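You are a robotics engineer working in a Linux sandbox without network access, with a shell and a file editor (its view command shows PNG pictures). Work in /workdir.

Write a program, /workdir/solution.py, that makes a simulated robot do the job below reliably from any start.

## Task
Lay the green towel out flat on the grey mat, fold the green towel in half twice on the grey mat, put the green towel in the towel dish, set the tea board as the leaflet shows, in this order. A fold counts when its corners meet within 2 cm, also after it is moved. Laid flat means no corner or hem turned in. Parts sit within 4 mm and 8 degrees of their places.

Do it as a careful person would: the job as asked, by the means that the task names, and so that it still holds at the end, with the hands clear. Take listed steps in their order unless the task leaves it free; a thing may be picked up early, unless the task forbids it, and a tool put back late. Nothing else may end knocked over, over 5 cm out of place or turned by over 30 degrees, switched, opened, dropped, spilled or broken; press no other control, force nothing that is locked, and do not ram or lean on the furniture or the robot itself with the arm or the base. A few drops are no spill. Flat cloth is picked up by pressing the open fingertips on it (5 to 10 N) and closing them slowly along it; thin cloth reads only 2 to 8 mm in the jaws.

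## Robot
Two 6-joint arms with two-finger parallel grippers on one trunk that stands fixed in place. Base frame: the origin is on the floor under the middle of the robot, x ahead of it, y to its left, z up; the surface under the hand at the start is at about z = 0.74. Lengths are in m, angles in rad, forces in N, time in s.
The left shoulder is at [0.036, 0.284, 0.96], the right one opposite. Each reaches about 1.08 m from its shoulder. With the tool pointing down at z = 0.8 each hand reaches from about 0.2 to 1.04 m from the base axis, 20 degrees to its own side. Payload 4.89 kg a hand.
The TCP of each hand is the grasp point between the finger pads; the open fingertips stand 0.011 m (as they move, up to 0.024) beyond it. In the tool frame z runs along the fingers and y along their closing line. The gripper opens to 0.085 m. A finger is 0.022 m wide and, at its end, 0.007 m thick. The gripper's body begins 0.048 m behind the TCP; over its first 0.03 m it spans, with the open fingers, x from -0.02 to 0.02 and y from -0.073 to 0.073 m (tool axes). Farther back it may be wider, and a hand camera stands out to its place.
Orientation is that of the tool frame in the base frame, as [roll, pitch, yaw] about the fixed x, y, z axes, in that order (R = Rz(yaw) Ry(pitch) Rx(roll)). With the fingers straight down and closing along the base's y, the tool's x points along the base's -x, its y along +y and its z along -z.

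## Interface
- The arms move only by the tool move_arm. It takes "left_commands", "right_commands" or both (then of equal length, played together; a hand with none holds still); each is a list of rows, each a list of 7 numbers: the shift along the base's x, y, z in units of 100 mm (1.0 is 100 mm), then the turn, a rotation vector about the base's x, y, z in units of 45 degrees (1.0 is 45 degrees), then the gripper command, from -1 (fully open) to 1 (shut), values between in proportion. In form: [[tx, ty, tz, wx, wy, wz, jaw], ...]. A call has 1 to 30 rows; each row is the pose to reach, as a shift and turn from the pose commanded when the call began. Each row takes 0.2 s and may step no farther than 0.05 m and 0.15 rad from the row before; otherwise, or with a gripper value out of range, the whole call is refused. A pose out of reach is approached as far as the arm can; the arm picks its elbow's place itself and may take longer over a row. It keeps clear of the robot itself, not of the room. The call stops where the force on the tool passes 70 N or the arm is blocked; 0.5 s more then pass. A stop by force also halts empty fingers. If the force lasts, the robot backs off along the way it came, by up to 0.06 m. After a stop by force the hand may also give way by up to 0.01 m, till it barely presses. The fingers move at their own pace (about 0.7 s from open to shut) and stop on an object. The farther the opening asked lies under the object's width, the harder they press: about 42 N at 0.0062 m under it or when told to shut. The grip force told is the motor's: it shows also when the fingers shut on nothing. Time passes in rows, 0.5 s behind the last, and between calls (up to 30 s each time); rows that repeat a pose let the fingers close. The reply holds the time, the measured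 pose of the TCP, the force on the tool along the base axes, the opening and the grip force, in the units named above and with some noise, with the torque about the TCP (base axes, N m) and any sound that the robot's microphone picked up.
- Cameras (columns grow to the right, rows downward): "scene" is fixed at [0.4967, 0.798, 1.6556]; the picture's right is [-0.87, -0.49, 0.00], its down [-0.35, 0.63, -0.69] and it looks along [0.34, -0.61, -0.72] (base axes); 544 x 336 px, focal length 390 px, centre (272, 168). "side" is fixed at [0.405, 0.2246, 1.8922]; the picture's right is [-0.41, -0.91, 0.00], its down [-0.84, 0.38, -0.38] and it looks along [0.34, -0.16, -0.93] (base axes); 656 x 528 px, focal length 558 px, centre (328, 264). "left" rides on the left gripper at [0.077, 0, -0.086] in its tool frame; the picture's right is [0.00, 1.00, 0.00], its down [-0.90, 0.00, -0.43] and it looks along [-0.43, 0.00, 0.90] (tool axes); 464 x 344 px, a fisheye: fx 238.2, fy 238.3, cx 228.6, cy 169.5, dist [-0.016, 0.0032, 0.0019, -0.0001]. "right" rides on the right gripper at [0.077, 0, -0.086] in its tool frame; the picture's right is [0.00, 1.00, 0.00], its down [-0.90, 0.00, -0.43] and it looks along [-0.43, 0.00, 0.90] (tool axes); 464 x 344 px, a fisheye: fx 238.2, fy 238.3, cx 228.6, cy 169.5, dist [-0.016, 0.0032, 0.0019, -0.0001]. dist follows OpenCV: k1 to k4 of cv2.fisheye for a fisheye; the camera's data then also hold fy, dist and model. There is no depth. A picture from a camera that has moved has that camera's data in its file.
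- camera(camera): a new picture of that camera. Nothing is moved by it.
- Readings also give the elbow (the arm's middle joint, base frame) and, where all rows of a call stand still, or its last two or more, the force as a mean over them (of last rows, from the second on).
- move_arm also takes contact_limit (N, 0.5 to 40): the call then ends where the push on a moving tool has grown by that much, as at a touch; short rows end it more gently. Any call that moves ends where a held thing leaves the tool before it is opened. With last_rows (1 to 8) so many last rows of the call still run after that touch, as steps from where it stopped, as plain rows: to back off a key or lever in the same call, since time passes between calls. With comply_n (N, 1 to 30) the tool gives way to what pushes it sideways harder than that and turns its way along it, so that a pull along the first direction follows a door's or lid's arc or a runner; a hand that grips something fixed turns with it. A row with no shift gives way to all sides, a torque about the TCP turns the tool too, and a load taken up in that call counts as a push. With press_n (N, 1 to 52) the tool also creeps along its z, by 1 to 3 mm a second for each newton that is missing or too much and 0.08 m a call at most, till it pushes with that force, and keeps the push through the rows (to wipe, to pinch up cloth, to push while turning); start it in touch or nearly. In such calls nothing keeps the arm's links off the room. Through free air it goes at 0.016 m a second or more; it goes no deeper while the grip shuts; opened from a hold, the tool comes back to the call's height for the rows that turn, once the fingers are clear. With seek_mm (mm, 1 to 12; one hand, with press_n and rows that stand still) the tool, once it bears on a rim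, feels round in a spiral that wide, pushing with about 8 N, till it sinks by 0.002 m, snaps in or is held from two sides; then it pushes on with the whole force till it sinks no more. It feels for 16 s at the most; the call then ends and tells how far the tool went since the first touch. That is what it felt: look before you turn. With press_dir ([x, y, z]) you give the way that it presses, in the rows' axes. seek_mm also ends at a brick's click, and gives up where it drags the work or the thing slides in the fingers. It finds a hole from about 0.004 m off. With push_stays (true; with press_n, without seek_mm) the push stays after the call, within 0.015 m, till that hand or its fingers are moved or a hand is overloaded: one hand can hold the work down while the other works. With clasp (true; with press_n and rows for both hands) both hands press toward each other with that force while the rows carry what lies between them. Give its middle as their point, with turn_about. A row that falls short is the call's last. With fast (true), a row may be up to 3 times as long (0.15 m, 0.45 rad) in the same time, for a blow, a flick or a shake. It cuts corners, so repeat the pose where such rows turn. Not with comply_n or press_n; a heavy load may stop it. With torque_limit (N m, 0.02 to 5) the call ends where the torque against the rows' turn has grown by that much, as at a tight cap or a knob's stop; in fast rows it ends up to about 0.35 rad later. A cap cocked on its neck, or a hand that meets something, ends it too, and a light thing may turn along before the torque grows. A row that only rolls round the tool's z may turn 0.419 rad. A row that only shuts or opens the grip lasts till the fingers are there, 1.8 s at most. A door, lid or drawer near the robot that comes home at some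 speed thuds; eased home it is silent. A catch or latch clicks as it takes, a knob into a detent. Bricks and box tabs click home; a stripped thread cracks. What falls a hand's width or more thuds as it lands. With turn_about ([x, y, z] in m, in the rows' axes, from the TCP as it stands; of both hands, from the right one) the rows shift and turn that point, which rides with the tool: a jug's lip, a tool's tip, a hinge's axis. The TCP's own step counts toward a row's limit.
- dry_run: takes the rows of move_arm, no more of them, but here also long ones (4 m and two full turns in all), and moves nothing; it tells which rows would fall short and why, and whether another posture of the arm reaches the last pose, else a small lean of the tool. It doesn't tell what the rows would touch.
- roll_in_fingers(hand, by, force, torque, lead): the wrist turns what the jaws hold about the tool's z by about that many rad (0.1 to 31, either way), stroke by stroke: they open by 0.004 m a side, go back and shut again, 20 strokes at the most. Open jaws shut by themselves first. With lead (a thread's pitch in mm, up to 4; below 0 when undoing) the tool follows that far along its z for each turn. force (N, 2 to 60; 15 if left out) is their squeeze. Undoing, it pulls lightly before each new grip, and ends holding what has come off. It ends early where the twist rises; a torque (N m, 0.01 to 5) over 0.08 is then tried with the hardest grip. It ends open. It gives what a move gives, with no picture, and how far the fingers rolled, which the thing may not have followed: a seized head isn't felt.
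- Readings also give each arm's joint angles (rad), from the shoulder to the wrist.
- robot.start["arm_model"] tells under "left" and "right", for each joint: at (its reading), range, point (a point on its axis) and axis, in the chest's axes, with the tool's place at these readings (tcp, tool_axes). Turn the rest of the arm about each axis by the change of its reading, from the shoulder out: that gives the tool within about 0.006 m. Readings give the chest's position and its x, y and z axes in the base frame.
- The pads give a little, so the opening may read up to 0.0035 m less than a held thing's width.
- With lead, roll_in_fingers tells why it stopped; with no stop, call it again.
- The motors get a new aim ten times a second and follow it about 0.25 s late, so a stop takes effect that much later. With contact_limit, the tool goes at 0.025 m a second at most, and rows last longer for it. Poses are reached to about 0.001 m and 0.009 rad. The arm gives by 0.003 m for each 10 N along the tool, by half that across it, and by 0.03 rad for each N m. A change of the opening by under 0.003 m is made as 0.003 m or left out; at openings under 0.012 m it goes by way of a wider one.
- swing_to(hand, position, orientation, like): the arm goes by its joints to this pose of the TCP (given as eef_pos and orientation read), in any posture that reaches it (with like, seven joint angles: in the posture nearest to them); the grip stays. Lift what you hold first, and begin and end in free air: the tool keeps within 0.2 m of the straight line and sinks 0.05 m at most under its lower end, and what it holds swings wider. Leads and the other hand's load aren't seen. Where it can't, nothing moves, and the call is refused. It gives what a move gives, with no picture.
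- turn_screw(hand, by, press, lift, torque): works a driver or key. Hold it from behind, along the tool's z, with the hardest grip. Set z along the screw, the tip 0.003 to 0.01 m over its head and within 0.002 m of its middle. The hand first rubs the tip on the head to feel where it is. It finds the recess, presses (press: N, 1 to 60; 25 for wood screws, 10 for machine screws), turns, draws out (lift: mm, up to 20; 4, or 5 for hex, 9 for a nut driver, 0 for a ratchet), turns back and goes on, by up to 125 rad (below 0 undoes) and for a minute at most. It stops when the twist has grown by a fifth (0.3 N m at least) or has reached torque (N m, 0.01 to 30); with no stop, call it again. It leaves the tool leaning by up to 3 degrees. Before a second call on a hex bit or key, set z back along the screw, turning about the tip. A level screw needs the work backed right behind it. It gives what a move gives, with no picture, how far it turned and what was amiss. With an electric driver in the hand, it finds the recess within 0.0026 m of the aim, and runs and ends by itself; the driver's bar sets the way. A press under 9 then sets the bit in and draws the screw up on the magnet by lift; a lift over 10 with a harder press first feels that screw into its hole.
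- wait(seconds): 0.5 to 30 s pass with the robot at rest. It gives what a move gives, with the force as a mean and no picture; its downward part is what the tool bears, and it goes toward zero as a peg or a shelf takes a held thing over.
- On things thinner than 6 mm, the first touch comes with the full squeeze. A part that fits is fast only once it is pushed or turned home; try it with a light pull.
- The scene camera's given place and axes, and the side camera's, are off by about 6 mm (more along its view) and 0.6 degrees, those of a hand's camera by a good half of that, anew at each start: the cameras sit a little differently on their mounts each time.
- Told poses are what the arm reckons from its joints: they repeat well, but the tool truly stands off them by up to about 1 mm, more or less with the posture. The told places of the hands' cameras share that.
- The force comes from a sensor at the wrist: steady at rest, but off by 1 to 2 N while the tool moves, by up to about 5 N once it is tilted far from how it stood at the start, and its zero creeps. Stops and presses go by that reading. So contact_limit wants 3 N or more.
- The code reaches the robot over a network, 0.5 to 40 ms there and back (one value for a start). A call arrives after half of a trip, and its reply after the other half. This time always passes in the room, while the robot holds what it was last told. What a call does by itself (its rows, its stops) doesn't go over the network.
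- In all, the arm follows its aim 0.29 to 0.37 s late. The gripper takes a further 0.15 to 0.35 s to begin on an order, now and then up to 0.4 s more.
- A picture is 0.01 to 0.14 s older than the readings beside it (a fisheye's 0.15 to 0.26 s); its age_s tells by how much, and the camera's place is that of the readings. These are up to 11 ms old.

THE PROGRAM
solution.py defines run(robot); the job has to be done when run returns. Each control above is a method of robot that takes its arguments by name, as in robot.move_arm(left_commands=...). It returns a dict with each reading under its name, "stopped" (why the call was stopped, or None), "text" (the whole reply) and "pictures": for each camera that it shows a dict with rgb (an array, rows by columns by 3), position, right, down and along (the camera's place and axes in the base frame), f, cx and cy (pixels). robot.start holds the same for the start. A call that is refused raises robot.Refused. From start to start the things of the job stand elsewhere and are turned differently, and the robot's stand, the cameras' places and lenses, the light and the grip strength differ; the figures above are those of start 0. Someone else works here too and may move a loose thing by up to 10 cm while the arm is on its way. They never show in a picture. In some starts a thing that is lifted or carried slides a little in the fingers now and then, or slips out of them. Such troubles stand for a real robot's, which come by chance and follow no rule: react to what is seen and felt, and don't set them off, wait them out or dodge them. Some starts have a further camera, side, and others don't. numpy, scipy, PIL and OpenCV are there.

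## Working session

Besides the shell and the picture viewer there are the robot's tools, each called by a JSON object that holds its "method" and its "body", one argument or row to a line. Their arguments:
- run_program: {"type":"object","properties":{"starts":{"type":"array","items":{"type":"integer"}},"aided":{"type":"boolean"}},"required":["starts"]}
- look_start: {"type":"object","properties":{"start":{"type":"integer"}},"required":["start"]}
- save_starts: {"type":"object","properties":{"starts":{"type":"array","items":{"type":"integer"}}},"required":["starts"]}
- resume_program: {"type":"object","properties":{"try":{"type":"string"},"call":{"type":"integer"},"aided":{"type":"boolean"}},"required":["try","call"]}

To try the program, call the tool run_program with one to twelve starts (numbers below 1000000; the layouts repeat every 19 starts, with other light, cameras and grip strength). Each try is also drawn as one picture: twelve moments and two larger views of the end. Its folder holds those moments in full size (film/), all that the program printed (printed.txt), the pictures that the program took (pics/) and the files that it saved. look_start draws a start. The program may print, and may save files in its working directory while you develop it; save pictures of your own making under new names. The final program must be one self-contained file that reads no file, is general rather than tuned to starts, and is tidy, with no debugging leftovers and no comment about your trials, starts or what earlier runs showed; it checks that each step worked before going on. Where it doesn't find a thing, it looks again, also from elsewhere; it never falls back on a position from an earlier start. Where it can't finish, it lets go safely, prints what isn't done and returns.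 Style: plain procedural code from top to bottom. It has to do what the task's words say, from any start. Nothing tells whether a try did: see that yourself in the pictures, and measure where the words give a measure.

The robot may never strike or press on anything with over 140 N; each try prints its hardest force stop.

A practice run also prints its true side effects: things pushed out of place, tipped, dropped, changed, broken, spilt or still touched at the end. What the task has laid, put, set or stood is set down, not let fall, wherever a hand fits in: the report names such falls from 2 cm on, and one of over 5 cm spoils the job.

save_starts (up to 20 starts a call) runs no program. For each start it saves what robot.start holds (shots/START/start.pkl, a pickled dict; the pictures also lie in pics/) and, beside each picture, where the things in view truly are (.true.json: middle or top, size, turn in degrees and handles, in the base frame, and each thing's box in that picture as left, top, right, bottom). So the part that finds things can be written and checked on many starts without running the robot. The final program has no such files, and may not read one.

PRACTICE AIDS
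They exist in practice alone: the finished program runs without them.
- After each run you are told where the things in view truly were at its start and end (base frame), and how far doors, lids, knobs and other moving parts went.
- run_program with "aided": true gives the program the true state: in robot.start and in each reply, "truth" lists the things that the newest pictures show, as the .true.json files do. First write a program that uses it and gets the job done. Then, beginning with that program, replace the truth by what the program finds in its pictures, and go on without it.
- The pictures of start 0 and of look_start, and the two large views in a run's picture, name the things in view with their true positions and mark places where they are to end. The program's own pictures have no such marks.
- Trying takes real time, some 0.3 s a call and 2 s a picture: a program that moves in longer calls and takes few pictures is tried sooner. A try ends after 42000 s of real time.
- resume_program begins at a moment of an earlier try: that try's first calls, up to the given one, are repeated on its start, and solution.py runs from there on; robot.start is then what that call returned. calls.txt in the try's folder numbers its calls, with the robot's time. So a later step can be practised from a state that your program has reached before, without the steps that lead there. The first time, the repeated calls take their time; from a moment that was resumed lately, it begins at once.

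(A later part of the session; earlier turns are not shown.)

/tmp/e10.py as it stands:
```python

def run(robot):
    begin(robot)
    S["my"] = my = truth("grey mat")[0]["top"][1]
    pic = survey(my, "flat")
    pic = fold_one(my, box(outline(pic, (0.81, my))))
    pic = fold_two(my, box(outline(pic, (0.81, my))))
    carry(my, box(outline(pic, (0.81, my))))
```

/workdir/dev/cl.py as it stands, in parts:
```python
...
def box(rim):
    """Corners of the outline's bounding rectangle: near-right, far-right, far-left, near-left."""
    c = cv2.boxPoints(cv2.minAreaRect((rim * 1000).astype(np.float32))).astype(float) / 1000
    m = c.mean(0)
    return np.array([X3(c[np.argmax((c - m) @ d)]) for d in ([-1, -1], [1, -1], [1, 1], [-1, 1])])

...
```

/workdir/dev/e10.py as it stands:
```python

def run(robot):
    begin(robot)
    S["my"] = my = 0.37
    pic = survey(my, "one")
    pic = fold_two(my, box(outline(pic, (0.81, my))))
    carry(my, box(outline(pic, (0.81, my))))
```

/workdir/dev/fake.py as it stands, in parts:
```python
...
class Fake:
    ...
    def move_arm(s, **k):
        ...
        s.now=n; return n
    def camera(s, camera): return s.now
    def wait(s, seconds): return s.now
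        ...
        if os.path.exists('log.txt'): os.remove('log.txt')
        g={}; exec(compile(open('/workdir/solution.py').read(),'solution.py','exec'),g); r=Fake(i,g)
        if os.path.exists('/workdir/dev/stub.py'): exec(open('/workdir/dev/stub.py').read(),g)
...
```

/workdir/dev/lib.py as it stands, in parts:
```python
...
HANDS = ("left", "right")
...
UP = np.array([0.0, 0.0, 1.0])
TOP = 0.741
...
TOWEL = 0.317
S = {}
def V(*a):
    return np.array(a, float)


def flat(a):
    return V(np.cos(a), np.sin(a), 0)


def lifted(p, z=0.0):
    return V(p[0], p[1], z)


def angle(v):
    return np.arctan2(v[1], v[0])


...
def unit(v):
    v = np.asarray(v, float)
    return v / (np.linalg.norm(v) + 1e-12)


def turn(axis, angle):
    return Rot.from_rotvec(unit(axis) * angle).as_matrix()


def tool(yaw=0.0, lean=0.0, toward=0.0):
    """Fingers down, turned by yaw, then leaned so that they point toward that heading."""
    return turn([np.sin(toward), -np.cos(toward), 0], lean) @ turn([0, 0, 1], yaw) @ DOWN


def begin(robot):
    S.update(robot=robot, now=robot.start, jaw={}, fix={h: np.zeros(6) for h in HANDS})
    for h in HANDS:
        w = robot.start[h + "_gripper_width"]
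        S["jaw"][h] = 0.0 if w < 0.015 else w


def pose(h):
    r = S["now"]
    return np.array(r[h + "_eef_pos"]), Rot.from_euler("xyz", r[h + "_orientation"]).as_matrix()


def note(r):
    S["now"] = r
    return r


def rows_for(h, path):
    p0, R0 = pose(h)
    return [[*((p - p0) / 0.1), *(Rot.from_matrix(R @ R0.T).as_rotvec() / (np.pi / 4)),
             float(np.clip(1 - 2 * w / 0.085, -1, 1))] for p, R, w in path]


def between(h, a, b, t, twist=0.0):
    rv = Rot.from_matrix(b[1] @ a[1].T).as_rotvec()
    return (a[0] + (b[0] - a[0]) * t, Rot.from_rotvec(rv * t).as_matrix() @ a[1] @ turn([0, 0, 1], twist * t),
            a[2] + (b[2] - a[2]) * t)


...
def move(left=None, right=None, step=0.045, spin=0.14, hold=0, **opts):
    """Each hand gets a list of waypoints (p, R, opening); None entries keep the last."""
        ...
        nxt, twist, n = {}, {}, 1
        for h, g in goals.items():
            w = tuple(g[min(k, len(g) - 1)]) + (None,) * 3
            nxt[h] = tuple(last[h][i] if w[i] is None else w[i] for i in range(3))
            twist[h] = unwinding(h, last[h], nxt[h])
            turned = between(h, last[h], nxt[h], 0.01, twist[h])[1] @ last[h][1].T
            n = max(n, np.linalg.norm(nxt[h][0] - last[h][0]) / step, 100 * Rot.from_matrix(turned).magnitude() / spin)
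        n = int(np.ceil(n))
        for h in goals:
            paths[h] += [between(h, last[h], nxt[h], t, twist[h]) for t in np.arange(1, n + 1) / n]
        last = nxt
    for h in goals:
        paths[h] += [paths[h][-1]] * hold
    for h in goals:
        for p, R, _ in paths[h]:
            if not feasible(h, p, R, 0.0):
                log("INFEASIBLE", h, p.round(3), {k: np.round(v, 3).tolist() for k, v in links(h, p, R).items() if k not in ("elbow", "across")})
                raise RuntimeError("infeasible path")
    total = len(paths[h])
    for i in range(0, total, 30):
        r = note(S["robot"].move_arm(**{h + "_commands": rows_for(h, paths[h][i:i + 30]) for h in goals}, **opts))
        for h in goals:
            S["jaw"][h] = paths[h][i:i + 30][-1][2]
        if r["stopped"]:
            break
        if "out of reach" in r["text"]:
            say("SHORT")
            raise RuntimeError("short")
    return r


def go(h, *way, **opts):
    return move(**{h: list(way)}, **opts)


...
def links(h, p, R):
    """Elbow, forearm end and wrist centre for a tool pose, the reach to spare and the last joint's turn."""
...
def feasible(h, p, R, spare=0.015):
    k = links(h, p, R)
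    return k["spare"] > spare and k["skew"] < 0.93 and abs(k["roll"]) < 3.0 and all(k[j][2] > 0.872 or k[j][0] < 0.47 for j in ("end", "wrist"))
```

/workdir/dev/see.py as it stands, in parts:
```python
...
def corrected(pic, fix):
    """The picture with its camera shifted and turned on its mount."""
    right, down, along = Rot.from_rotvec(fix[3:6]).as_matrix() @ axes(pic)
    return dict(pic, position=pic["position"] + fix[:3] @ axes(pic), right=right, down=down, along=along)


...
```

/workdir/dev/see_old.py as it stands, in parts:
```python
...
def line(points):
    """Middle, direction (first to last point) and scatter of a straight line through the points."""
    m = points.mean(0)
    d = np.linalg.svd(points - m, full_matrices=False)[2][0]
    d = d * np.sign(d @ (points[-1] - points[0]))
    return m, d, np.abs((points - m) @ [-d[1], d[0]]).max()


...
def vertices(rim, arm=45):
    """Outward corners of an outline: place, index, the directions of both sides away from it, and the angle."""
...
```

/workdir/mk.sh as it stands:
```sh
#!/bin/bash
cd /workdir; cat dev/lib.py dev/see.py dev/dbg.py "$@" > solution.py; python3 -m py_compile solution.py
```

```bash
cd /workdir; mkdir -p dev/old; mv dev/e[1-9].py dev/e10.py dev/cl.py dev/px.py dev/fd.py dev/see_old.py dev/old/; cp dev/dbg.py dev/old/
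python3 - <<'E'
s=open('dev/lib.py').read()
a=s.index('    for h in goals:\n        for p, R, _ in paths[h]:'); b=s.index('def go(')
s=s[:a]+'''    for h in goals:
        for p, R, _ in paths[h]:
            if not feasible(h, p, R, -0.003):
                log("INFEASIBLE", h, p.round(3), {k: np.round(v, 3).tolist() for k, v in links(h, p, R).items() if k not in ("elbow", "across")})
                raise Trouble("a place is out of the " + h + " arm's reach")
    for i in range(0, len(paths[h]), 30):
        r = note(S["robot"].move_arm(**{h + "_commands": rows_for(h, paths[h][i:i + 30]) for h in goals}, **opts))
        for h in goals:
            S["jaw"][h] = paths[h][i:i + 30][-1][2]
        if r["stopped"] and "contact_limit" in opts:
            break
        if r["stopped"] or "out of reach" in r["text"]:
            say("STOPPED")
            raise Trouble(r["stopped"] or "an arm fell short")
    return r


'''+s[b:]
s=s.replace('S = {}\n','S = {}\n\n\nclass Trouble(Exception):\n    """A step did not go as it should."""\n',1)
s+='''

def width(h):
    return S["now"][h + "_gripper_width"]


def heading(h, p):
    """The direction in which the arm stretches to reach p."""
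    base = np.array(S["robot"].start["arm_model"][h]["point"][0]) + S["robot"].start["chest position"]
    d = (p - base)[:2]
    return angle(d) + (1 if h == "left" else -1) * np.arcsin(0.134 / np.linalg.norm(d))


def point(head, lean, roll=0.0):
    """Fingers leaned from straight down toward a heading, then rolled about their own line."""
    return tool(head, lean, head) @ turn(UP, roll)


def upright(h, p, yaw, spare=0.02):
    """Fingers down and turned by yaw; leaned only as far as the reach needs, about their closing line first."""
    out = flat(heading(h, p))
    side = flat(yaw) * (1 if flat(yaw) @ out > 0 else -1)
    for k in np.arange(0, 1.2, 0.02):
        R = turn(np.cross(out, UP), max(0, k - 0.62)) @ tool(yaw, min(k, 0.62), angle(side))
        if links(h, p, R)["spare"] > spare:
            break
    return R


def tip_length(opening):
    """How far the fingertips stand beyond the TCP."""
    return 0.024 - 0.05715 * (1 - np.sqrt(1 - ((opening / 2 - 0.0054) / 0.05715) ** 2))


def fingertips(h):
    p, R = pose(h)
    return p + R[:, 2] * tip_length(min(width(h), 0.085))


def over(p, R, opening):
    """The TCP's place at which the lowest point between the fingertips is at p."""
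    return p - R[:, 2] * tip_length(opening) - R[:, 0] * 0.011 * np.clip(-R[2, 0] * 10, -1, 1)


def tips(h, p, yaw, opening=0.0, tilt=None):
    """The waypoint that brings the fingertips to p; tilt is a further turn as a rotation vector."""
    R = upright(h, p + 0.02 * UP, yaw)
    if tilt is not None:
        R = Rot.from_rotvec(tilt).as_matrix() @ R
    return over(p + UP * abs(R[2, 1]) * (opening / 2 + 0.007), R, opening), R, opening


def above(h, z):
    """The waypoint straight over the hand at that height or more, drawn in as far as the reach needs."""
    p, R = pose(h)
    p = lifted(p, max(p[2], z))
    while links(h, p, R)["spare"] < 0.005:
        p = p - 0.004 * flat(heading(h, p))
    return (p,)


def wrench(h):
    """The force on the tool, and the torque about the middle between the fingertips."""
    force, torque = (V(*S["now"][h + key]) for key in ("_wrist_force", "_torque"))
    return force, torque - np.cross(fingertips(h) - pose(h)[0], force)
'''
open('dev/lib.py','w').write(s)
E
cat > dev/dbg.py <<'E'

import pickle as _pk, time as _time
_N = [0]
_T0 = _time.time()
def log(*a):
    with open("log.txt", "a") as f: print(*a, file=f)

def truth(name, r=None):
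    r = r or S["now"]
    return [x for x in (r.get("truth") or []) if x["name"] == name]

def shot(cam, name=""):
    r = S["robot"].camera(camera=cam)
    if cam not in r["pictures"]: return
    raw = r["pictures"][cam]
    p = corrected(raw, S["fix"].get(cam, np.zeros(6))); p["truth"] = r.get("truth"); p["tcp"] = {h: pose(h) for h in HANDS}; p["fix"] = S["fix"].get(cam); p["mat"] = S.get("mat")
    _N[0] += 1
    _pk.dump(p, open(f"k{_N[0]:03d}_{cam}_{name}.pkl", "wb"))
    t = truth("green towel", r)
    if t:
        o = S["own"] = np.array(t[0]["own_corners"])
        log("   towel", name, "open", t[0].get("lies_open"), "own", t[0].get("own_corners"), "top", t[0].get("top_z"), "spread %.3f" % np.linalg.norm(o[:, None] - o, axis=-1).max(), "k%d" % _N[0])
    return p
snap = shot

def say(tag, r=None):
    r = r or S["now"]
    extra = [l for l in r["text"].split("\n") if not l.startswith(("left_", "right_", "time_s", "chest", "stopped")) and "joints allow" not in l]
    log(tag, "t=%.1f" % r["time_s"], "wall=%.0f" % (_time.time() - _T0), (r["stopped"] or "")[:60], *[f"| {h[0]} {r[h+'_eef_pos']} F{r[h+'_wrist_force']} w={r[h+'_gripper_width']}" for h in HANDS], *extra)

def which():
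    sig = {0:0.5228,1:0.5703,2:0.6114,3:0.6881,4:0.6177,5:0.5573,6:0.5538,7:0.6676,8:0.5516,9:0.6831,10:0.5944,11:0.6646,12:0.6473,13:0.6341,14:0.5341,15:0.5735,16:0.5489,17:0.6543,18:0.5749}
    return min(sig, key=lambda k: abs(sig[k] - S["robot"].start["left_eef_pos"][0]))
E
cat > dev/fl.py <<'E'


def on_mat(x, y, z=0.0):
    """A place given from the mat's middle, with its height over the mat."""
    return S["mat"] + [x, y, TOP + z]


def survey(name=""):
    """The left hand's view of the whole mat."""
    go("left", above("left", 0.86), (on_mat(-0.08, 0, 0.35), point(0, 0.12), 0.085), hold=2)
    return shot("left", name)


def park_right():
    return [above("right", 0.86), (on_mat(-0.27, -0.36, 0.22), point(0.8, 0.3))]


def locate_mat():
    move(left=above("left", 1.09), right=above("right", 1.12))
    for y in (0.35, 0.1, 0.6):
        go("left", (V(0.72, y, 1.09), point(0, 0.12), 0.085), hold=2)
        pics = [shot("left", "cal")]
        found = find_mat(pics[0], V(0.8, y))
        if found:
            break
    else:
        raise Trouble("the grey mat was not found")
    S["mat"] = found[0]
    for side in (-1, 1):
        go("left", (on_mat(-0.04, -0.05 * side, 0.22), tool(side * 1.5)), hold=2)
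        pics.append(shot("left", "cal"))
    S["fix"]["left"], S["mat"], S["yaw"] = calibrate(pics, *found)


def pinch(jobs, opening, layers=0, force=7):
    """Pinch up a ridge of flat cloth. A job is the middle between the fingertips, their closing direction and the yaw.

    With layers, the finger in that direction stands beside the hem and pushes all layers to the other, which pins them.
    Without, both stand on the cloth and take its top layer.
    """
    rise = {h: 0.0009 * layers for h in jobs}

    def aim(h, w, height=0.0):
        middle, out, yaw = jobs[h]
        R = turn(np.cross(UP, out), min(0.2, rise[h] / (w + 0.007))) @ upright(h, lifted(middle, 0.76), yaw)
        return over(lifted(middle, TOP + height) + (layers > 0) * out * (w - opening) / 2, R, opening), R, w

    down = dict(press_n=force, press_dir=[0, 0, -1])
    move(**{h: [aim(h, opening, 0.05), aim(h, opening, 0.004 + 0.001 * layers)] for h in jobs}, hold=3)
    free = {h: wrench(h) for h in jobs}
    for _ in range(5):
        move(**{h: (None, aim(h, opening)[1]) for h in jobs}, hold=3, **down)
        push = {h: (wrench(h)[0] - free[h][0])[2] for h in jobs}
        share = {h: (free[h][1] - wrench(h)[1]) @ np.cross(UP, jobs[h][1]) / max(2, push[h]) / (opening / 2 + 0.0035) for h in jobs}
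        log("   share", *["%s %.2f F%.1f rise%.1f z%.4f lean%.2f" % (h[0], share[h], push[h], rise[h] * 1000, fingertips(h)[2], np.arccos(-pose(h)[1][2, 2])) for h in jobs])
        if all(push[h] > 0.65 * force and abs(share[h]) < 0.55 for h in jobs):
            break
        for h in jobs:
            rise[h] -= 0.0006 * np.clip(share[h], -1, 1) * (push[h] > 0.5 * force)
    for h in jobs: snap(h, "pressed")
    shift = {h: pose(h)[0] - aim(h, opening)[0] for h in jobs}
    move(**{h: [(aim(h, w)[0] + shift[h], *aim(h, w)[1:]) for w in np.linspace(opening, 0, 11)[1:]] for h in jobs}, hold=2, **down)
    move(**{h: above(h, pose(h)[0][2] + 0.03) for h in jobs})
    log("RESULT", layers, {h[0]: width(h) for h in jobs})
    for h in jobs: snap(h, "lifted")


def holds(h):
    return width(h) > 0.0005


def lift_heap():
    """The right hand takes a fold of the towel where it lies beside the mat."""
    place = on_mat(0.1, -0.55)
    R = tool(-0.3, 0.45, -0.7)
    move(right=[above("right", 1.12), (lifted(place, 1.12) + [-0.1, 0.03, 0], tool(0, 0.25), 0.085)],
         left=(on_mat(-0.3, 0.05, 0.38), point(-0.2, 0.8)), hold=2)
    depth = 0.024
    for _ in range(8):
        mask = towel_mask(shot("right", "heap"), place, 0.25, TOP + 0.025)
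        if mask is None:
            raise Trouble("the green towel was not found")
        row, column = np.unravel_index(np.argmax(ndimage.distance_transform_edt(mask)), mask.shape)
        found = lifted(place[:2] - 0.25 + V(column, row) * 0.001, TOP + depth)
        moved, place = np.linalg.norm((found - place)[:2]), found
        log("heap", found, moved)
        if moved < 0.035 and pose("right")[0][2] < 1.0:
            go("right", (place - 0.08 * R[:, 2], R, 0.045), (place - 0.024 * R[:, 2],))
            go("right", (None, None, 0.0)); say("shut")
            go("right", above("right", 0.86))
            if holds("right"):
                return
            depth = max(0.004, depth - 0.01)
        p = place - 0.15 * R[:, 2]
        go("right", (p + [0, 0.03, 0] * np.array(pose("right")[0][2] > 1.0) + [0, 0, max(0, pose("right")[0][2] - p[2] - 0.08)], R, 0.085), (p,), hold=2)
    raise Trouble("the green towel could not be picked up")


def catch_lowest(h, head, lean):
    """The hand takes the lowest tip of the towel that hangs from the other. Gives the length that hung."""
    other = HANDS[h == "left"]
    for attempt in range(4):
        top, pics = fingertips(other), []
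        for swing in (-0.45, 0.0, 0.45):
            go(h, (lifted(top, 1.14) - 0.16 * flat(head + swing), point(head + swing, 1.2), 0.07), hold=2 + 2 * (not pics))
            pics.append(shot(h, "hang"))
        tip = hanging_tip(pics, top)
        if tip is None or not holds(other):
            raise Trouble("the towel fell")
        log("TIP", h[0], tip.round(3), "len %.3f" % (top[2] - tip[2]), *([(tip - S["own"][np.argmin(np.linalg.norm(S["own"] - tip, axis=1))]).round(3), "lowest", S["own"][:, 2].min()] if "own" in S else []))
        change = min(1.11 - tip[2], 1.55 - top[2])
        if abs(change) > 0.015:
            go(other, (pose(other)[0] + change * UP,), step=0.03)
            if abs(change) > 0.09:
                continue
            tip = tip + fingertips(other) - top
        R, aim = point(head, lean), tip + 0.01 * UP
        go(h, (aim - 0.1 * unit(R[:, 2] + flat(head)), R), (aim - 0.05 * R[:, 2],), (aim - 0.004 * R[:, 2],))
        go(h, (None, None, 0.0)); say("corner")
        if holds(h):
            return fingertips(other)[2] - tip[2]
        snap(h, "missed")
        go(h, (None, None, 0.07), (aim - 0.13 * flat(head),), hold=2)
    raise Trouble("no corner of the hanging towel could be caught")


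def hang_from_right():
    go("right", above("right", 1.03), (on_mat(-0.01, -0.45, 0.48), point(0.3, 0.9)),
       (on_mat(-0.07, -0.22, 0.62), point(heading("right", on_mat(-0.07, -0.22)), 1.35)))


def hang_from_left():
    p, R = pose("right")
    high = V(S["mat"][0] - 0.13, 0.6 * S["mat"][1] + 0.01, 1.5)
    move(left=[(lifted(high, 1.3) + [0, 0.04, 0], point(0.0, 1.2, 2.5)), (high, point(0.25, 1.14, 2.85))],
         right=[(p - 0.1 * R[:, 2] - [0, 0.03, 0],), (lifted(high, 1.14) - 0.18 * flat(0.1), point(0.1, 1.2), 0.07)])


def pass_over(keeper):
    """Both hands come level with the towel slack between them, and the other one lets go."""
    apart = max(0.17, 0.8 * np.linalg.norm(pose("left")[0] - pose("right")[0])) * V(0.15, -0.99, 0)
    if keeper == "left":
        p = on_mat(-0.07, -0.06, 0.5)
        move(left=(p, point(-0.3, 1.5, 1.4)), right=(p + apart, point(0.5, 1.2)))
    else:
        p = on_mat(-0.07, -0.24, 0.58)
        move(left=(p - apart, point(0.0, 1.2, 2.0)), right=(p, point(heading("right", p), 1.35)))
    go(HANDS[keeper == "left"], (None, None, 0.07))
    if keeper == "right":
        p, R = pose("left")
        go("left", (p - 0.1 * R[:, 2],), (on_mat(-0.26, -0.05, 0.4), point(-0.3, 1.2)))


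def take_diagonal():
    """Starting from the right hand's hold, the hands take the lowest tip in turn until they hold opposite corners."""
    for _ in range(4):
        catch_lowest("left", -0.3, 2.0)
        pass_over("left")
        hang_from_left()
        if catch_lowest("right", 0.55, 1.7) > 1.22 * TOWEL:
            return
        pass_over("right")
    raise Trouble("the towel did not hang out by a corner")


def cloth_frame(along, normal, bend):
    """The tool's axes when the cloth leaves the jaws along that line, bent by that much from the fingers."""
    t = V(-np.sin(bend), 0, -np.cos(bend))
    return np.c_[along, normal, np.cross(along, normal)] @ np.c_[t, [0, 1, 0], np.cross(t, [0, 1, 0])].T


def lay_triangle():
    """The towel is laid doubled along its diagonal, its free corners away from the robot; the right hand keeps its corner."""
    (pl, Rl), (pr, Rr) = pose("left"), pose("right")
    span = np.linalg.norm(pl - pr) - 0.01
    along, ahead = flat(1.36), flat(1.36 - np.pi / 2)

    def both(forward, height, pitch, span, rise=0.0):
        p = on_mat(-0.2, -0.22, 0.06 + height) + ahead * forward
        normal = -UP * np.cos(pitch) - ahead * np.sin(pitch)
        return (p + along * span + rise * UP, cloth_frame(-along, -normal, 1.75)), (p, cloth_frame(along, normal, 1.7))

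    left, right = both(0.24, 0.26, 0.15, span)
    ways = dict(left=[], right=[])
    for t in (0.25, 0.5, 0.75, 1.0):
        middle = (pl + pr) / 2 * (1 - t) + (left[0] + right[0]) / 2 * t
        half = unit(unit(pl - pr) * (1 - t) + along * t) * span / 2
        ways["left"].append((middle + half, between("left", (pl, Rl, 0), (*left, 0), t)[1]))
        ways["right"].append((middle - half, between("right", (pr, Rr, 0), (*right, 0), t)[1]))
    move(**ways)
    way = [both(*w, span + 0.02, rise) for *w, rise in
           ((0.24, 0.19, 0.35, 0), (0.17, 0.13, 0.55, 0), (0.02, 0.01, 0.85, 0.03), (0, 0, 0.85, 0.04))]
    move(left=[w[0] for w in way], right=[w[1] for w in way], step=0.03); say("triangle")
    p, R = pose("left")
    go("left", (p - 0.03 * along,), (None, None, 0.05), (None,), (None,), (p - 0.05 * R[:, 2] + 0.06 * UP,))


def take_apex():
    """The left hand pinches the upper one of the triangle's two free corners."""
    for attempt in range(3):
        rim = outline(survey("triangle"), S["mat"])
        if rim is None or not holds("right"):
            break
        apex = max(vertices(rim), key=lambda v: v["p"] @ flat(1.36 - np.pi / 2))
        hem = -apex["before"]
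        inward = np.cross(UP, hem)
        middle = apex["p"] - hem * (0.018 + 0.008 * attempt) + inward * (0.031 + 0.004 * attempt)
        yaw = angle(hem) if hem[1] > -0.3 else angle(-hem)
        go("left", tips("left", lifted(middle, 0.84), yaw, 0.04))
        pinch({"left": (middle, inward, yaw)}, 0.04)
        if holds("left"):
            return
    raise Trouble("the towel's free corner could not be pinched")


def lay_sheet():
    """The towel, held by two neighbouring corners, is laid toward the robot; its held edge is let go over the table's edge."""
    y = S["middle"][1] - TOWEL / 2 + 0.01
    hang = point(0.75, 1.3, -2.05)
    far = S["mat"][0] + 0.07
    while not feasible("right", V(far, y, 1.08), hang, 0.012):
        far -= 0.005

    def both(x, height, span):
        t = np.clip((0.3 - height) / 0.3, 0, 1)
        return ((V(x, y + span, TOP + height), tool(np.pi / 2, 0.15 + 0.3 * t, 0)),
                (V(x, y, TOP + height + 0.005), point(0.75, 1.3 - 0.25 * t, -2.05 + 0.45 * t)))

    span = min(TOWEL - 0.04, np.linalg.norm((pose("left")[0] - pose("right")[0])[:2]))
    left, right = both(far - 0.06, 0.35, span)
    move(left=[above("left", 1.0), left], right=[above("right", 1.0), right])
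    go("left", (pose("left")[0] + [0, 0.045, 0],), contact_limit=3.5, step=0.02); say("stretched")
    span = (pose("left")[0] - pose("right")[0])[1] - 0.006
    log("span", span)
    left, right = both(far, 0.335, span)
    move(left=left, right=right, step=0.02, hold=4)
    snap("left", "sheet")
    end = S["mat"][0] - 0.32
    way = [both(x, height, span) for x, height in ((far - 0.06, 0.275), (far - 0.2, 0.135), (end + 0.04, 0.03), (end, -0.005))]
    move(left=[w[0] for w in way], right=[w[1] for w in way], step=0.03); say("laid")
    snap("left", "laid")
    move(left=(None, None, 0.03), right=(None, None, 0.03), hold=4)
    move(**{h: [(pose(h)[0] - 0.04 * pose(h)[1][:, 2] + [-0.02, 0, 0.03],)] for h in HANDS})
    move(left=above("left", 0.95), right=park_right())


def slide(corners):
    """The left hand presses on the towel near its far edge and draws it square onto its place."""
    ahead = unit(corners[1] + corners[2] - corners[0] - corners[3])
    start = lifted((corners[1] + corners[2]) / 2 - 0.025 * ahead, TOP)
    end = lifted(S["middle"], TOP) + [TOWEL / 2 - 0.025, 0, 0]
    log("slide", start, end, angle(ahead))
    down = dict(press_n=4, press_dir=[0, 0, -1])
    go("left", tips("left", start + 0.05 * UP, angle(ahead), 0.085), tips("left", start + 0.004 * UP, angle(ahead), 0.085))
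    go("left", (None,), hold=2, **down)
    p, R, _ = tips("left", end, 0, 0.085)
    go("left", (lifted(p, pose("left")[0][2]), R), step=0.012, hold=1, **down); say("slid")


def flaws(rim, corners):
    """Lengths of the two sides, and how far the outline keeps from the worst corner of its rectangle."""
    blunt = max(np.linalg.norm(rim - c[:2], axis=1).min() for c in corners)
    return np.linalg.norm(corners[1] - corners[0]), np.linalg.norm(corners[3] - corners[0]), blunt


def fold_one(corners):
    """Both hands lift the towel by its middle line, and draw the two hanging halves over the table's edge onto the mat."""
    ends = {"right": (corners[0] + corners[1]) / 2, "left": (corners[2] + corners[3]) / 2}
    middle, half = (ends["left"] + ends["right"]) / 2, (ends["left"] - ends["right"]) / 2
    half = half - 0.016 * unit(half)
    ahead = unit(np.cross(half, UP))
    sides = {"left": 1, "right": -1}
    jobs = {h: (middle + half * k, ahead, angle(ahead) - k * np.pi / 2) for h, k in sides.items()}
    move(**{h: tips(h, lifted(p, 0.84), yaw, 0.04) for h, (p, _, yaw) in jobs.items()})
    pinch(jobs, 0.04)
    if not all(map(holds, HANDS)):
        raise Trouble("the towel's middle line could not be pinched")

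    def both(way, opening=0.0):
        return {h: [tips(h, V(S["mat"][0] + x, middle[1] + k * np.linalg.norm(half), TOP + z), -k * np.pi / 2, opening) for x, z in way]
                for h, k in sides.items()}

    move(**both([(-0.07, 0.17), (-0.29, 0.17), (-0.3, 0.1)]), step=0.04, hold=2)
    move(**both([(-0.19, 0.095), (-0.11, 0.055), (-0.055, 0.018), (-0.04, 0.008)]), step=0.025, hold=1); say("placed")
    move(**both([(-0.037, 0.012)], 0.03), hold=4)
    move(left=above("left", 0.86), right=park_right())


def fold_two(corners, way):
    """The left hand takes the middle of a short edge, both layers, and lays it over onto the other."""
    depth = 0.048
    start, end = [(corners[0] + corners[1]) / 2, (corners[2] + corners[3]) / 2][::way]
    along = unit(end - start)
    yaw, side = angle(along * way) - np.pi / 2, np.cross(UP, along)
    go("left", tips("left", lifted(start, 0.84), yaw, depth + 0.01))
    pinch({"left": (start + along * (depth / 2 - 0.005), -along, yaw)}, depth + 0.01, 2)
    if width("left") < 0.0015:
        raise Trouble("the towel's end could not be pinched")

    def at(back, height, tilt=0.0, opening=0.0):
        return tips("left", lifted(end - along * back, TOP + height), yaw, opening, side * tilt)

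    back = depth + 0.001
    go("left", at(0.235, 0.07), at(0.18, 0.095, 0.15), at(0.12, 0.07, 0.3), at(back + 0.02, 0.035, 0.45), at(back, 0.01, 0.45), step=0.022, hold=1)
    snap("left", "two_placed")
    go("left", at(back, 0.012, 0, 0.06), hold=5)
    snap("left", "two_opened")
    go("left", at(back, 0.009, 0, 0.06), at(-0.02, 0.009, 0, 0.06), step=0.015, hold=1)


def carry(corners, way, dish):
    """The left hand takes all four layers at an open edge and draws the towel into the dish."""
    depth = 0.045
    start, end = ((corners[0] + corners[3]) / 2, (corners[1] + corners[2]) / 2) if way == 1 else ((corners[0] + corners[1]) / 2, (corners[2] + corners[3]) / 2)
    along = unit(end - start)
    yaw = angle(along) - np.pi / 2
    go("left", tips("left", lifted(start, 0.84), yaw, depth + 0.01))
    pinch({"left": (start + along * (depth / 2 - 0.005), -along, yaw)}, depth + 0.01, 4)
    if width("left") < 0.002:
        raise Trouble("the folded towel could not be pinched")
    goal = lifted(dish, TOP + 0.003) + [0, depth - TOWEL / 4, 0]

    def at(back, height, yaw=0.0):
        return tips("left", goal + [0, back, height], yaw)

    if way == 1:
        go("left", tips("left", lifted(start + along * 0.09, TOP + 0.09), yaw), tips("left", lifted(start + along * 0.11, TOP + 0.15), yaw), at(0.42, 0.15), step=0.03, hold=1)
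        go("left", at(0.37, 0.1), at(0.3, 0.05), at(0.22, 0.04), step=0.02, hold=1)
    else:
        here = fingertips("left")
        back = min(0.2, here[1] - goal[1] - 0.06)
        lead = 0.6 * (angle(here - goal - [0, back, 0]) - np.pi / 2)
        go("left", tips("left", here + 0.3 * (goal + [0, back, 0.03] - here), lead), tips("left", here + 0.85 * (goal + [0, back, 0.03] - here), lead), at(back - 0.02, 0.045), step=0.015, hold=1)
    snap("left", "carried")
    go("left", at(0.1, 0.05), at(0.03, 0.035), at(0, 0.008), step=0.018, hold=1)
    snap("left", "dish_placed")
    down = dict(press_n=4, press_dir=[0, 0, -1])
    go("left", (None,), hold=2, **down)
    p = pose("left")[0]
    go("left", *[(p - [0, w / 2, 0], None, w) for w in np.linspace(0, 0.05, 7)[1:]], hold=2, **down)
    go("left", above("left", 0.82), (lifted(dish, 0.94) + [-0.03, 0.04, 0], tool(0, 0.35, -0.3), 0.085), hold=2)
    snap("left", "dish")
E
cat > dev/e11.py <<'E'

def run(robot):
    begin(robot)
    way = 1 if which() % 2 == 0 else -1
    try:
        locate_mat()
        S["middle"] = V(S["mat"][0] - 0.033, S["mat"][1] - 0.35 * max(0, S["mat"][1] - 0.37), 0)
        lift_heap()
        hang_from_right()
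        take_diagonal()
        lay_triangle()
        take_apex()
        lay_sheet()
        rim = outline(survey("over"), S["mat"])
        for k in range(2):
            slide(box(rim))
            rim = outline(survey("flat"), S["mat"])
            c = box(rim)
            a, b, blunt = flaws(rim, c)
            log("FLAT %.3f %.3f blunt %.3f" % (a, b, blunt), (c.mean(0) - S["middle"]).round(3), angle(c[1] - c[0]).round(2))
            if np.linalg.norm(c.mean(0) - S["middle"]) < 0.014 and abs(angle(c[1] - c[0])) < 0.07: break
        if min(a, b) < 0.29 or blunt > 0.035: return
        fold_one(c)
        rim = outline(survey("one"), S["mat"]); c = box(rim); log("ONE", np.round(flaws(rim, c), 3))
        fold_two(c, way)
        pic = survey("two")
        rim = outline(pic, S["mat"]); c = box(rim); log("TWO", np.round(flaws(rim, c), 3))
        go("left", (on_mat(0, -0.3, 0.28), tool(0, 0.3, -0.2)), hold=2)
        dish = find_dish(shot("left", "dishlook"), on_mat(0.05, -0.3))[0]
        carry(c, way, dish)
    except Trouble as e:
        log("TROUBLE", e); print("trouble", e)
E
cat > dev/stub.py <<'E'
import json as _j, glob as _g
_st={"k":0}
_my=truth("grey mat",_fake.start)[0]["top"][1]
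def shot(cam,name=""): _st["name"]=name; return name
def snap(*a): pass
def find_mat(p,c): return V(.81,_my,0),0.0
def find_dish(p,c): return V(.885,_my-.343,0),0.0
def calibrate(p,m,y): return np.zeros(6),m,y
def towel_mask(pic,c,half,z):
    t=truth("green towel",_fake.start)[0]["centre"]; X,Y=np.meshgrid(*[np.arange(-half,half,.001)]*2)
    return np.hypot(X+c[0]-t[0],Y+c[1]-t[1])<.07
def hanging_tip(pics,top):
    _st["k"]+=1
    return top-[0,0,(.2 if top[1]<_my-.2 and top[0]>.72 else .33 if _st["k"]<4 and _st.get("twice") else .42)]
_st["twice"]=True
def outline(pic, c, **k):
    x,y=S["middle"][:2]; way = 1 if which() % 2 == 0 else -1
    if pic=="triangle":
        A=V(0.60,_my-0.2); P=[A,A+0.3*flat(1.36-.78)[:2],A+.424*flat(1.36)[:2]]
    else:
        x0,x1,y0,y1={"over":(.55,.81,y-.158,y+.158),"flat":(x-.158,x+.158,y-.158,y+.158),"one":(.63,.79,y-.158,y+.158),"two":(.63,.79,y-.079+way*.079,y+.079+way*.079)}[pic]
        P=[V(x0,y0),V(x1,y0),V(x1,y1),V(x0,y1)]
    n=len(P)
    return np.concatenate([np.linspace(P[i],P[(i+1)%n],int(np.linalg.norm(P[i]-P[(i+1)%n])*1000),endpoint=False) for i in range(n)])
def width(h): return max(0.003,S["now"][h+"_gripper_width"])
_T=Trouble
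class Trouble(Exception):
    def __init__(s,*a):
        import traceback; print(a,[f.line[:60] for f in traceback.extract_stack()[2:-2]]); print(open('log.txt').read().split('\n')[-2][:300])
E
sed -i "s/r=Fake(i,g)$/r=Fake(i,g); g['_fake']=r/" dev/fake.py; sed -i 's/^    def camera(s, camera): return s.now/    def camera(s, camera): return s.now/' dev/fake.py
./mk.sh dev/fl.py dev/e11.py; python3 dev/fake.py 0 1 4 6 7 8 9 12
```

```text
("a place is out of the right arm's reach",) ['move(left=[w[0] for w in way], right=[w[1] for w in way], st']
INFEASIBLE right [0.637 0.222 0.851] {'end': [0.525, -0.06, 0.862], 'wrist': [0.476, 0.072, 0.953], 'spare': 0.221, 'roll': 1.796, 'skew': 0.081}
trouble a place is out of the right arm's reach
0 ok 116 gap [0.042, 31.0, 4.0, 2.0] spare {'left': [0.055, 58.0], 'right': [0.008, 10.0]}
("a place is out of the right arm's reach",) ['move(left=[w[0] for w in way], right=[w[1] for w in way], st']
INFEASIBLE right [0.637 0.222 0.851] {'end': [0.525, -0.06, 0.862], 'wrist': [0.476, 0.072, 0.953], 'spare': 0.221, 'roll': 1.796, 'skew': 0.081}
trouble a place is out of the right arm's reach
1 ok 115 gap [0.042, 31.0, 4.0, 2.0] spare {'left': [0.054, 58.0], 'right': [0.042, 10.0]}
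("a place is out of the right arm's reach",) ['move(left=[w[0] for w in way], right=[w[1] for w in way], st']
INFEASIBLE right [0.637 0.222 0.851] {'end': [0.525, -0.06, 0.862], 'wrist': [0.476, 0.072, 0.953], 'spare': 0.221, 'roll': 1.796, 'skew': 0.081}
trouble a place is out of the right arm's reach
4 ok 118 gap [0.042, 32.0, 4.0, 2.0] spare {'left': [0.054, 59.0], 'right': [0.038, 11.0]}
("a place is out of the right arm's reach",) ['move(left=[w[0] for w in way], right=[w[1] for w in way], st']
INFEASIBLE right [0.637 0.122 0.851] {'end': [0.505, -0.166, 0.862], 'wrist': [0.476, -0.028, 0.953], 'spare': 0.295, 'roll': 1.856, 'skew': 0.206}
trouble a place is out of the right arm's reach
6 ok 116 gap [0.02, 14.0, 4.0, 2.0] spare {'left': [0.062, 58.0], 'right': [0.086, 10.0]}
("a place is out of the right arm's reach",) ['move(left=[w[0] for w in way], right=[w[1] for w in way], st']
INFEASIBLE right [0.638 0.286 0.864] {'end': [0.536, 0.009, 0.872], 'wrist': [0.477, 0.136, 0.963], 'spare': 0.17, 'roll': 1.783, 'skew': 0.014}
trouble a place is out of the right arm's reach
7 ok 115 gap [0.064, 14.0, 4.0, 2.0] spare {'left': [0.061, 58.0], 'right': [0.006, 6.0]}
("a place is out of the right arm's reach",) ['move(left=[w[0] for w in way], right=[w[1] for w in way], st']
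INFEASIBLE right [0.637 0.122 0.851] {'end': [0.505, -0.166, 0.862], 'wrist': [0.476, -0.028, 0.953], 'spare': 0.295, 'roll': 1.856, 'skew': 0.206}
trouble a place is out of the right arm's reach
8 ok 115 gap [0.02, 14.0, 4.0, 2.0] spare {'left': [0.062, 58.0], 'right': [0.07, 10.0]}
("a place is out of the right arm's reach",) ['move(left=[w[0] for w in way], right=[w[1] for w in way], st']
INFEASIBLE right [0.637 0.254 0.851] {'end': [0.53, -0.025, 0.862], 'wrist': [0.476, 0.105, 0.953], 'spare': 0.195, 'roll': 1.779, 'skew': 0.045}
trouble a place is out of the right arm's reach
9 ok 115 gap [0.054, 14.0, 4.0, 2.0] spare {'left': [0.049, 58.0], 'right': [0.021, 10.0]}
("a place is out of the right arm's reach",) ['move(left=[w[0] for w in way], right=[w[1] for w in way], st']
INFEASIBLE right [0.643 0.286 0.864] {'end': [0.54, 0.009, 0.872], 'wrist': [0.481, 0.136, 0.963], 'spare': 0.168, 'roll': 1.784, 'skew': 0.017}
trouble a place is out of the right arm's reach
12 ok 114 gap [0.064, 14.0, 4.0, 2.0] spare {'left': [0.056, 58.0], 'right': [0.006, 10.0]}
```

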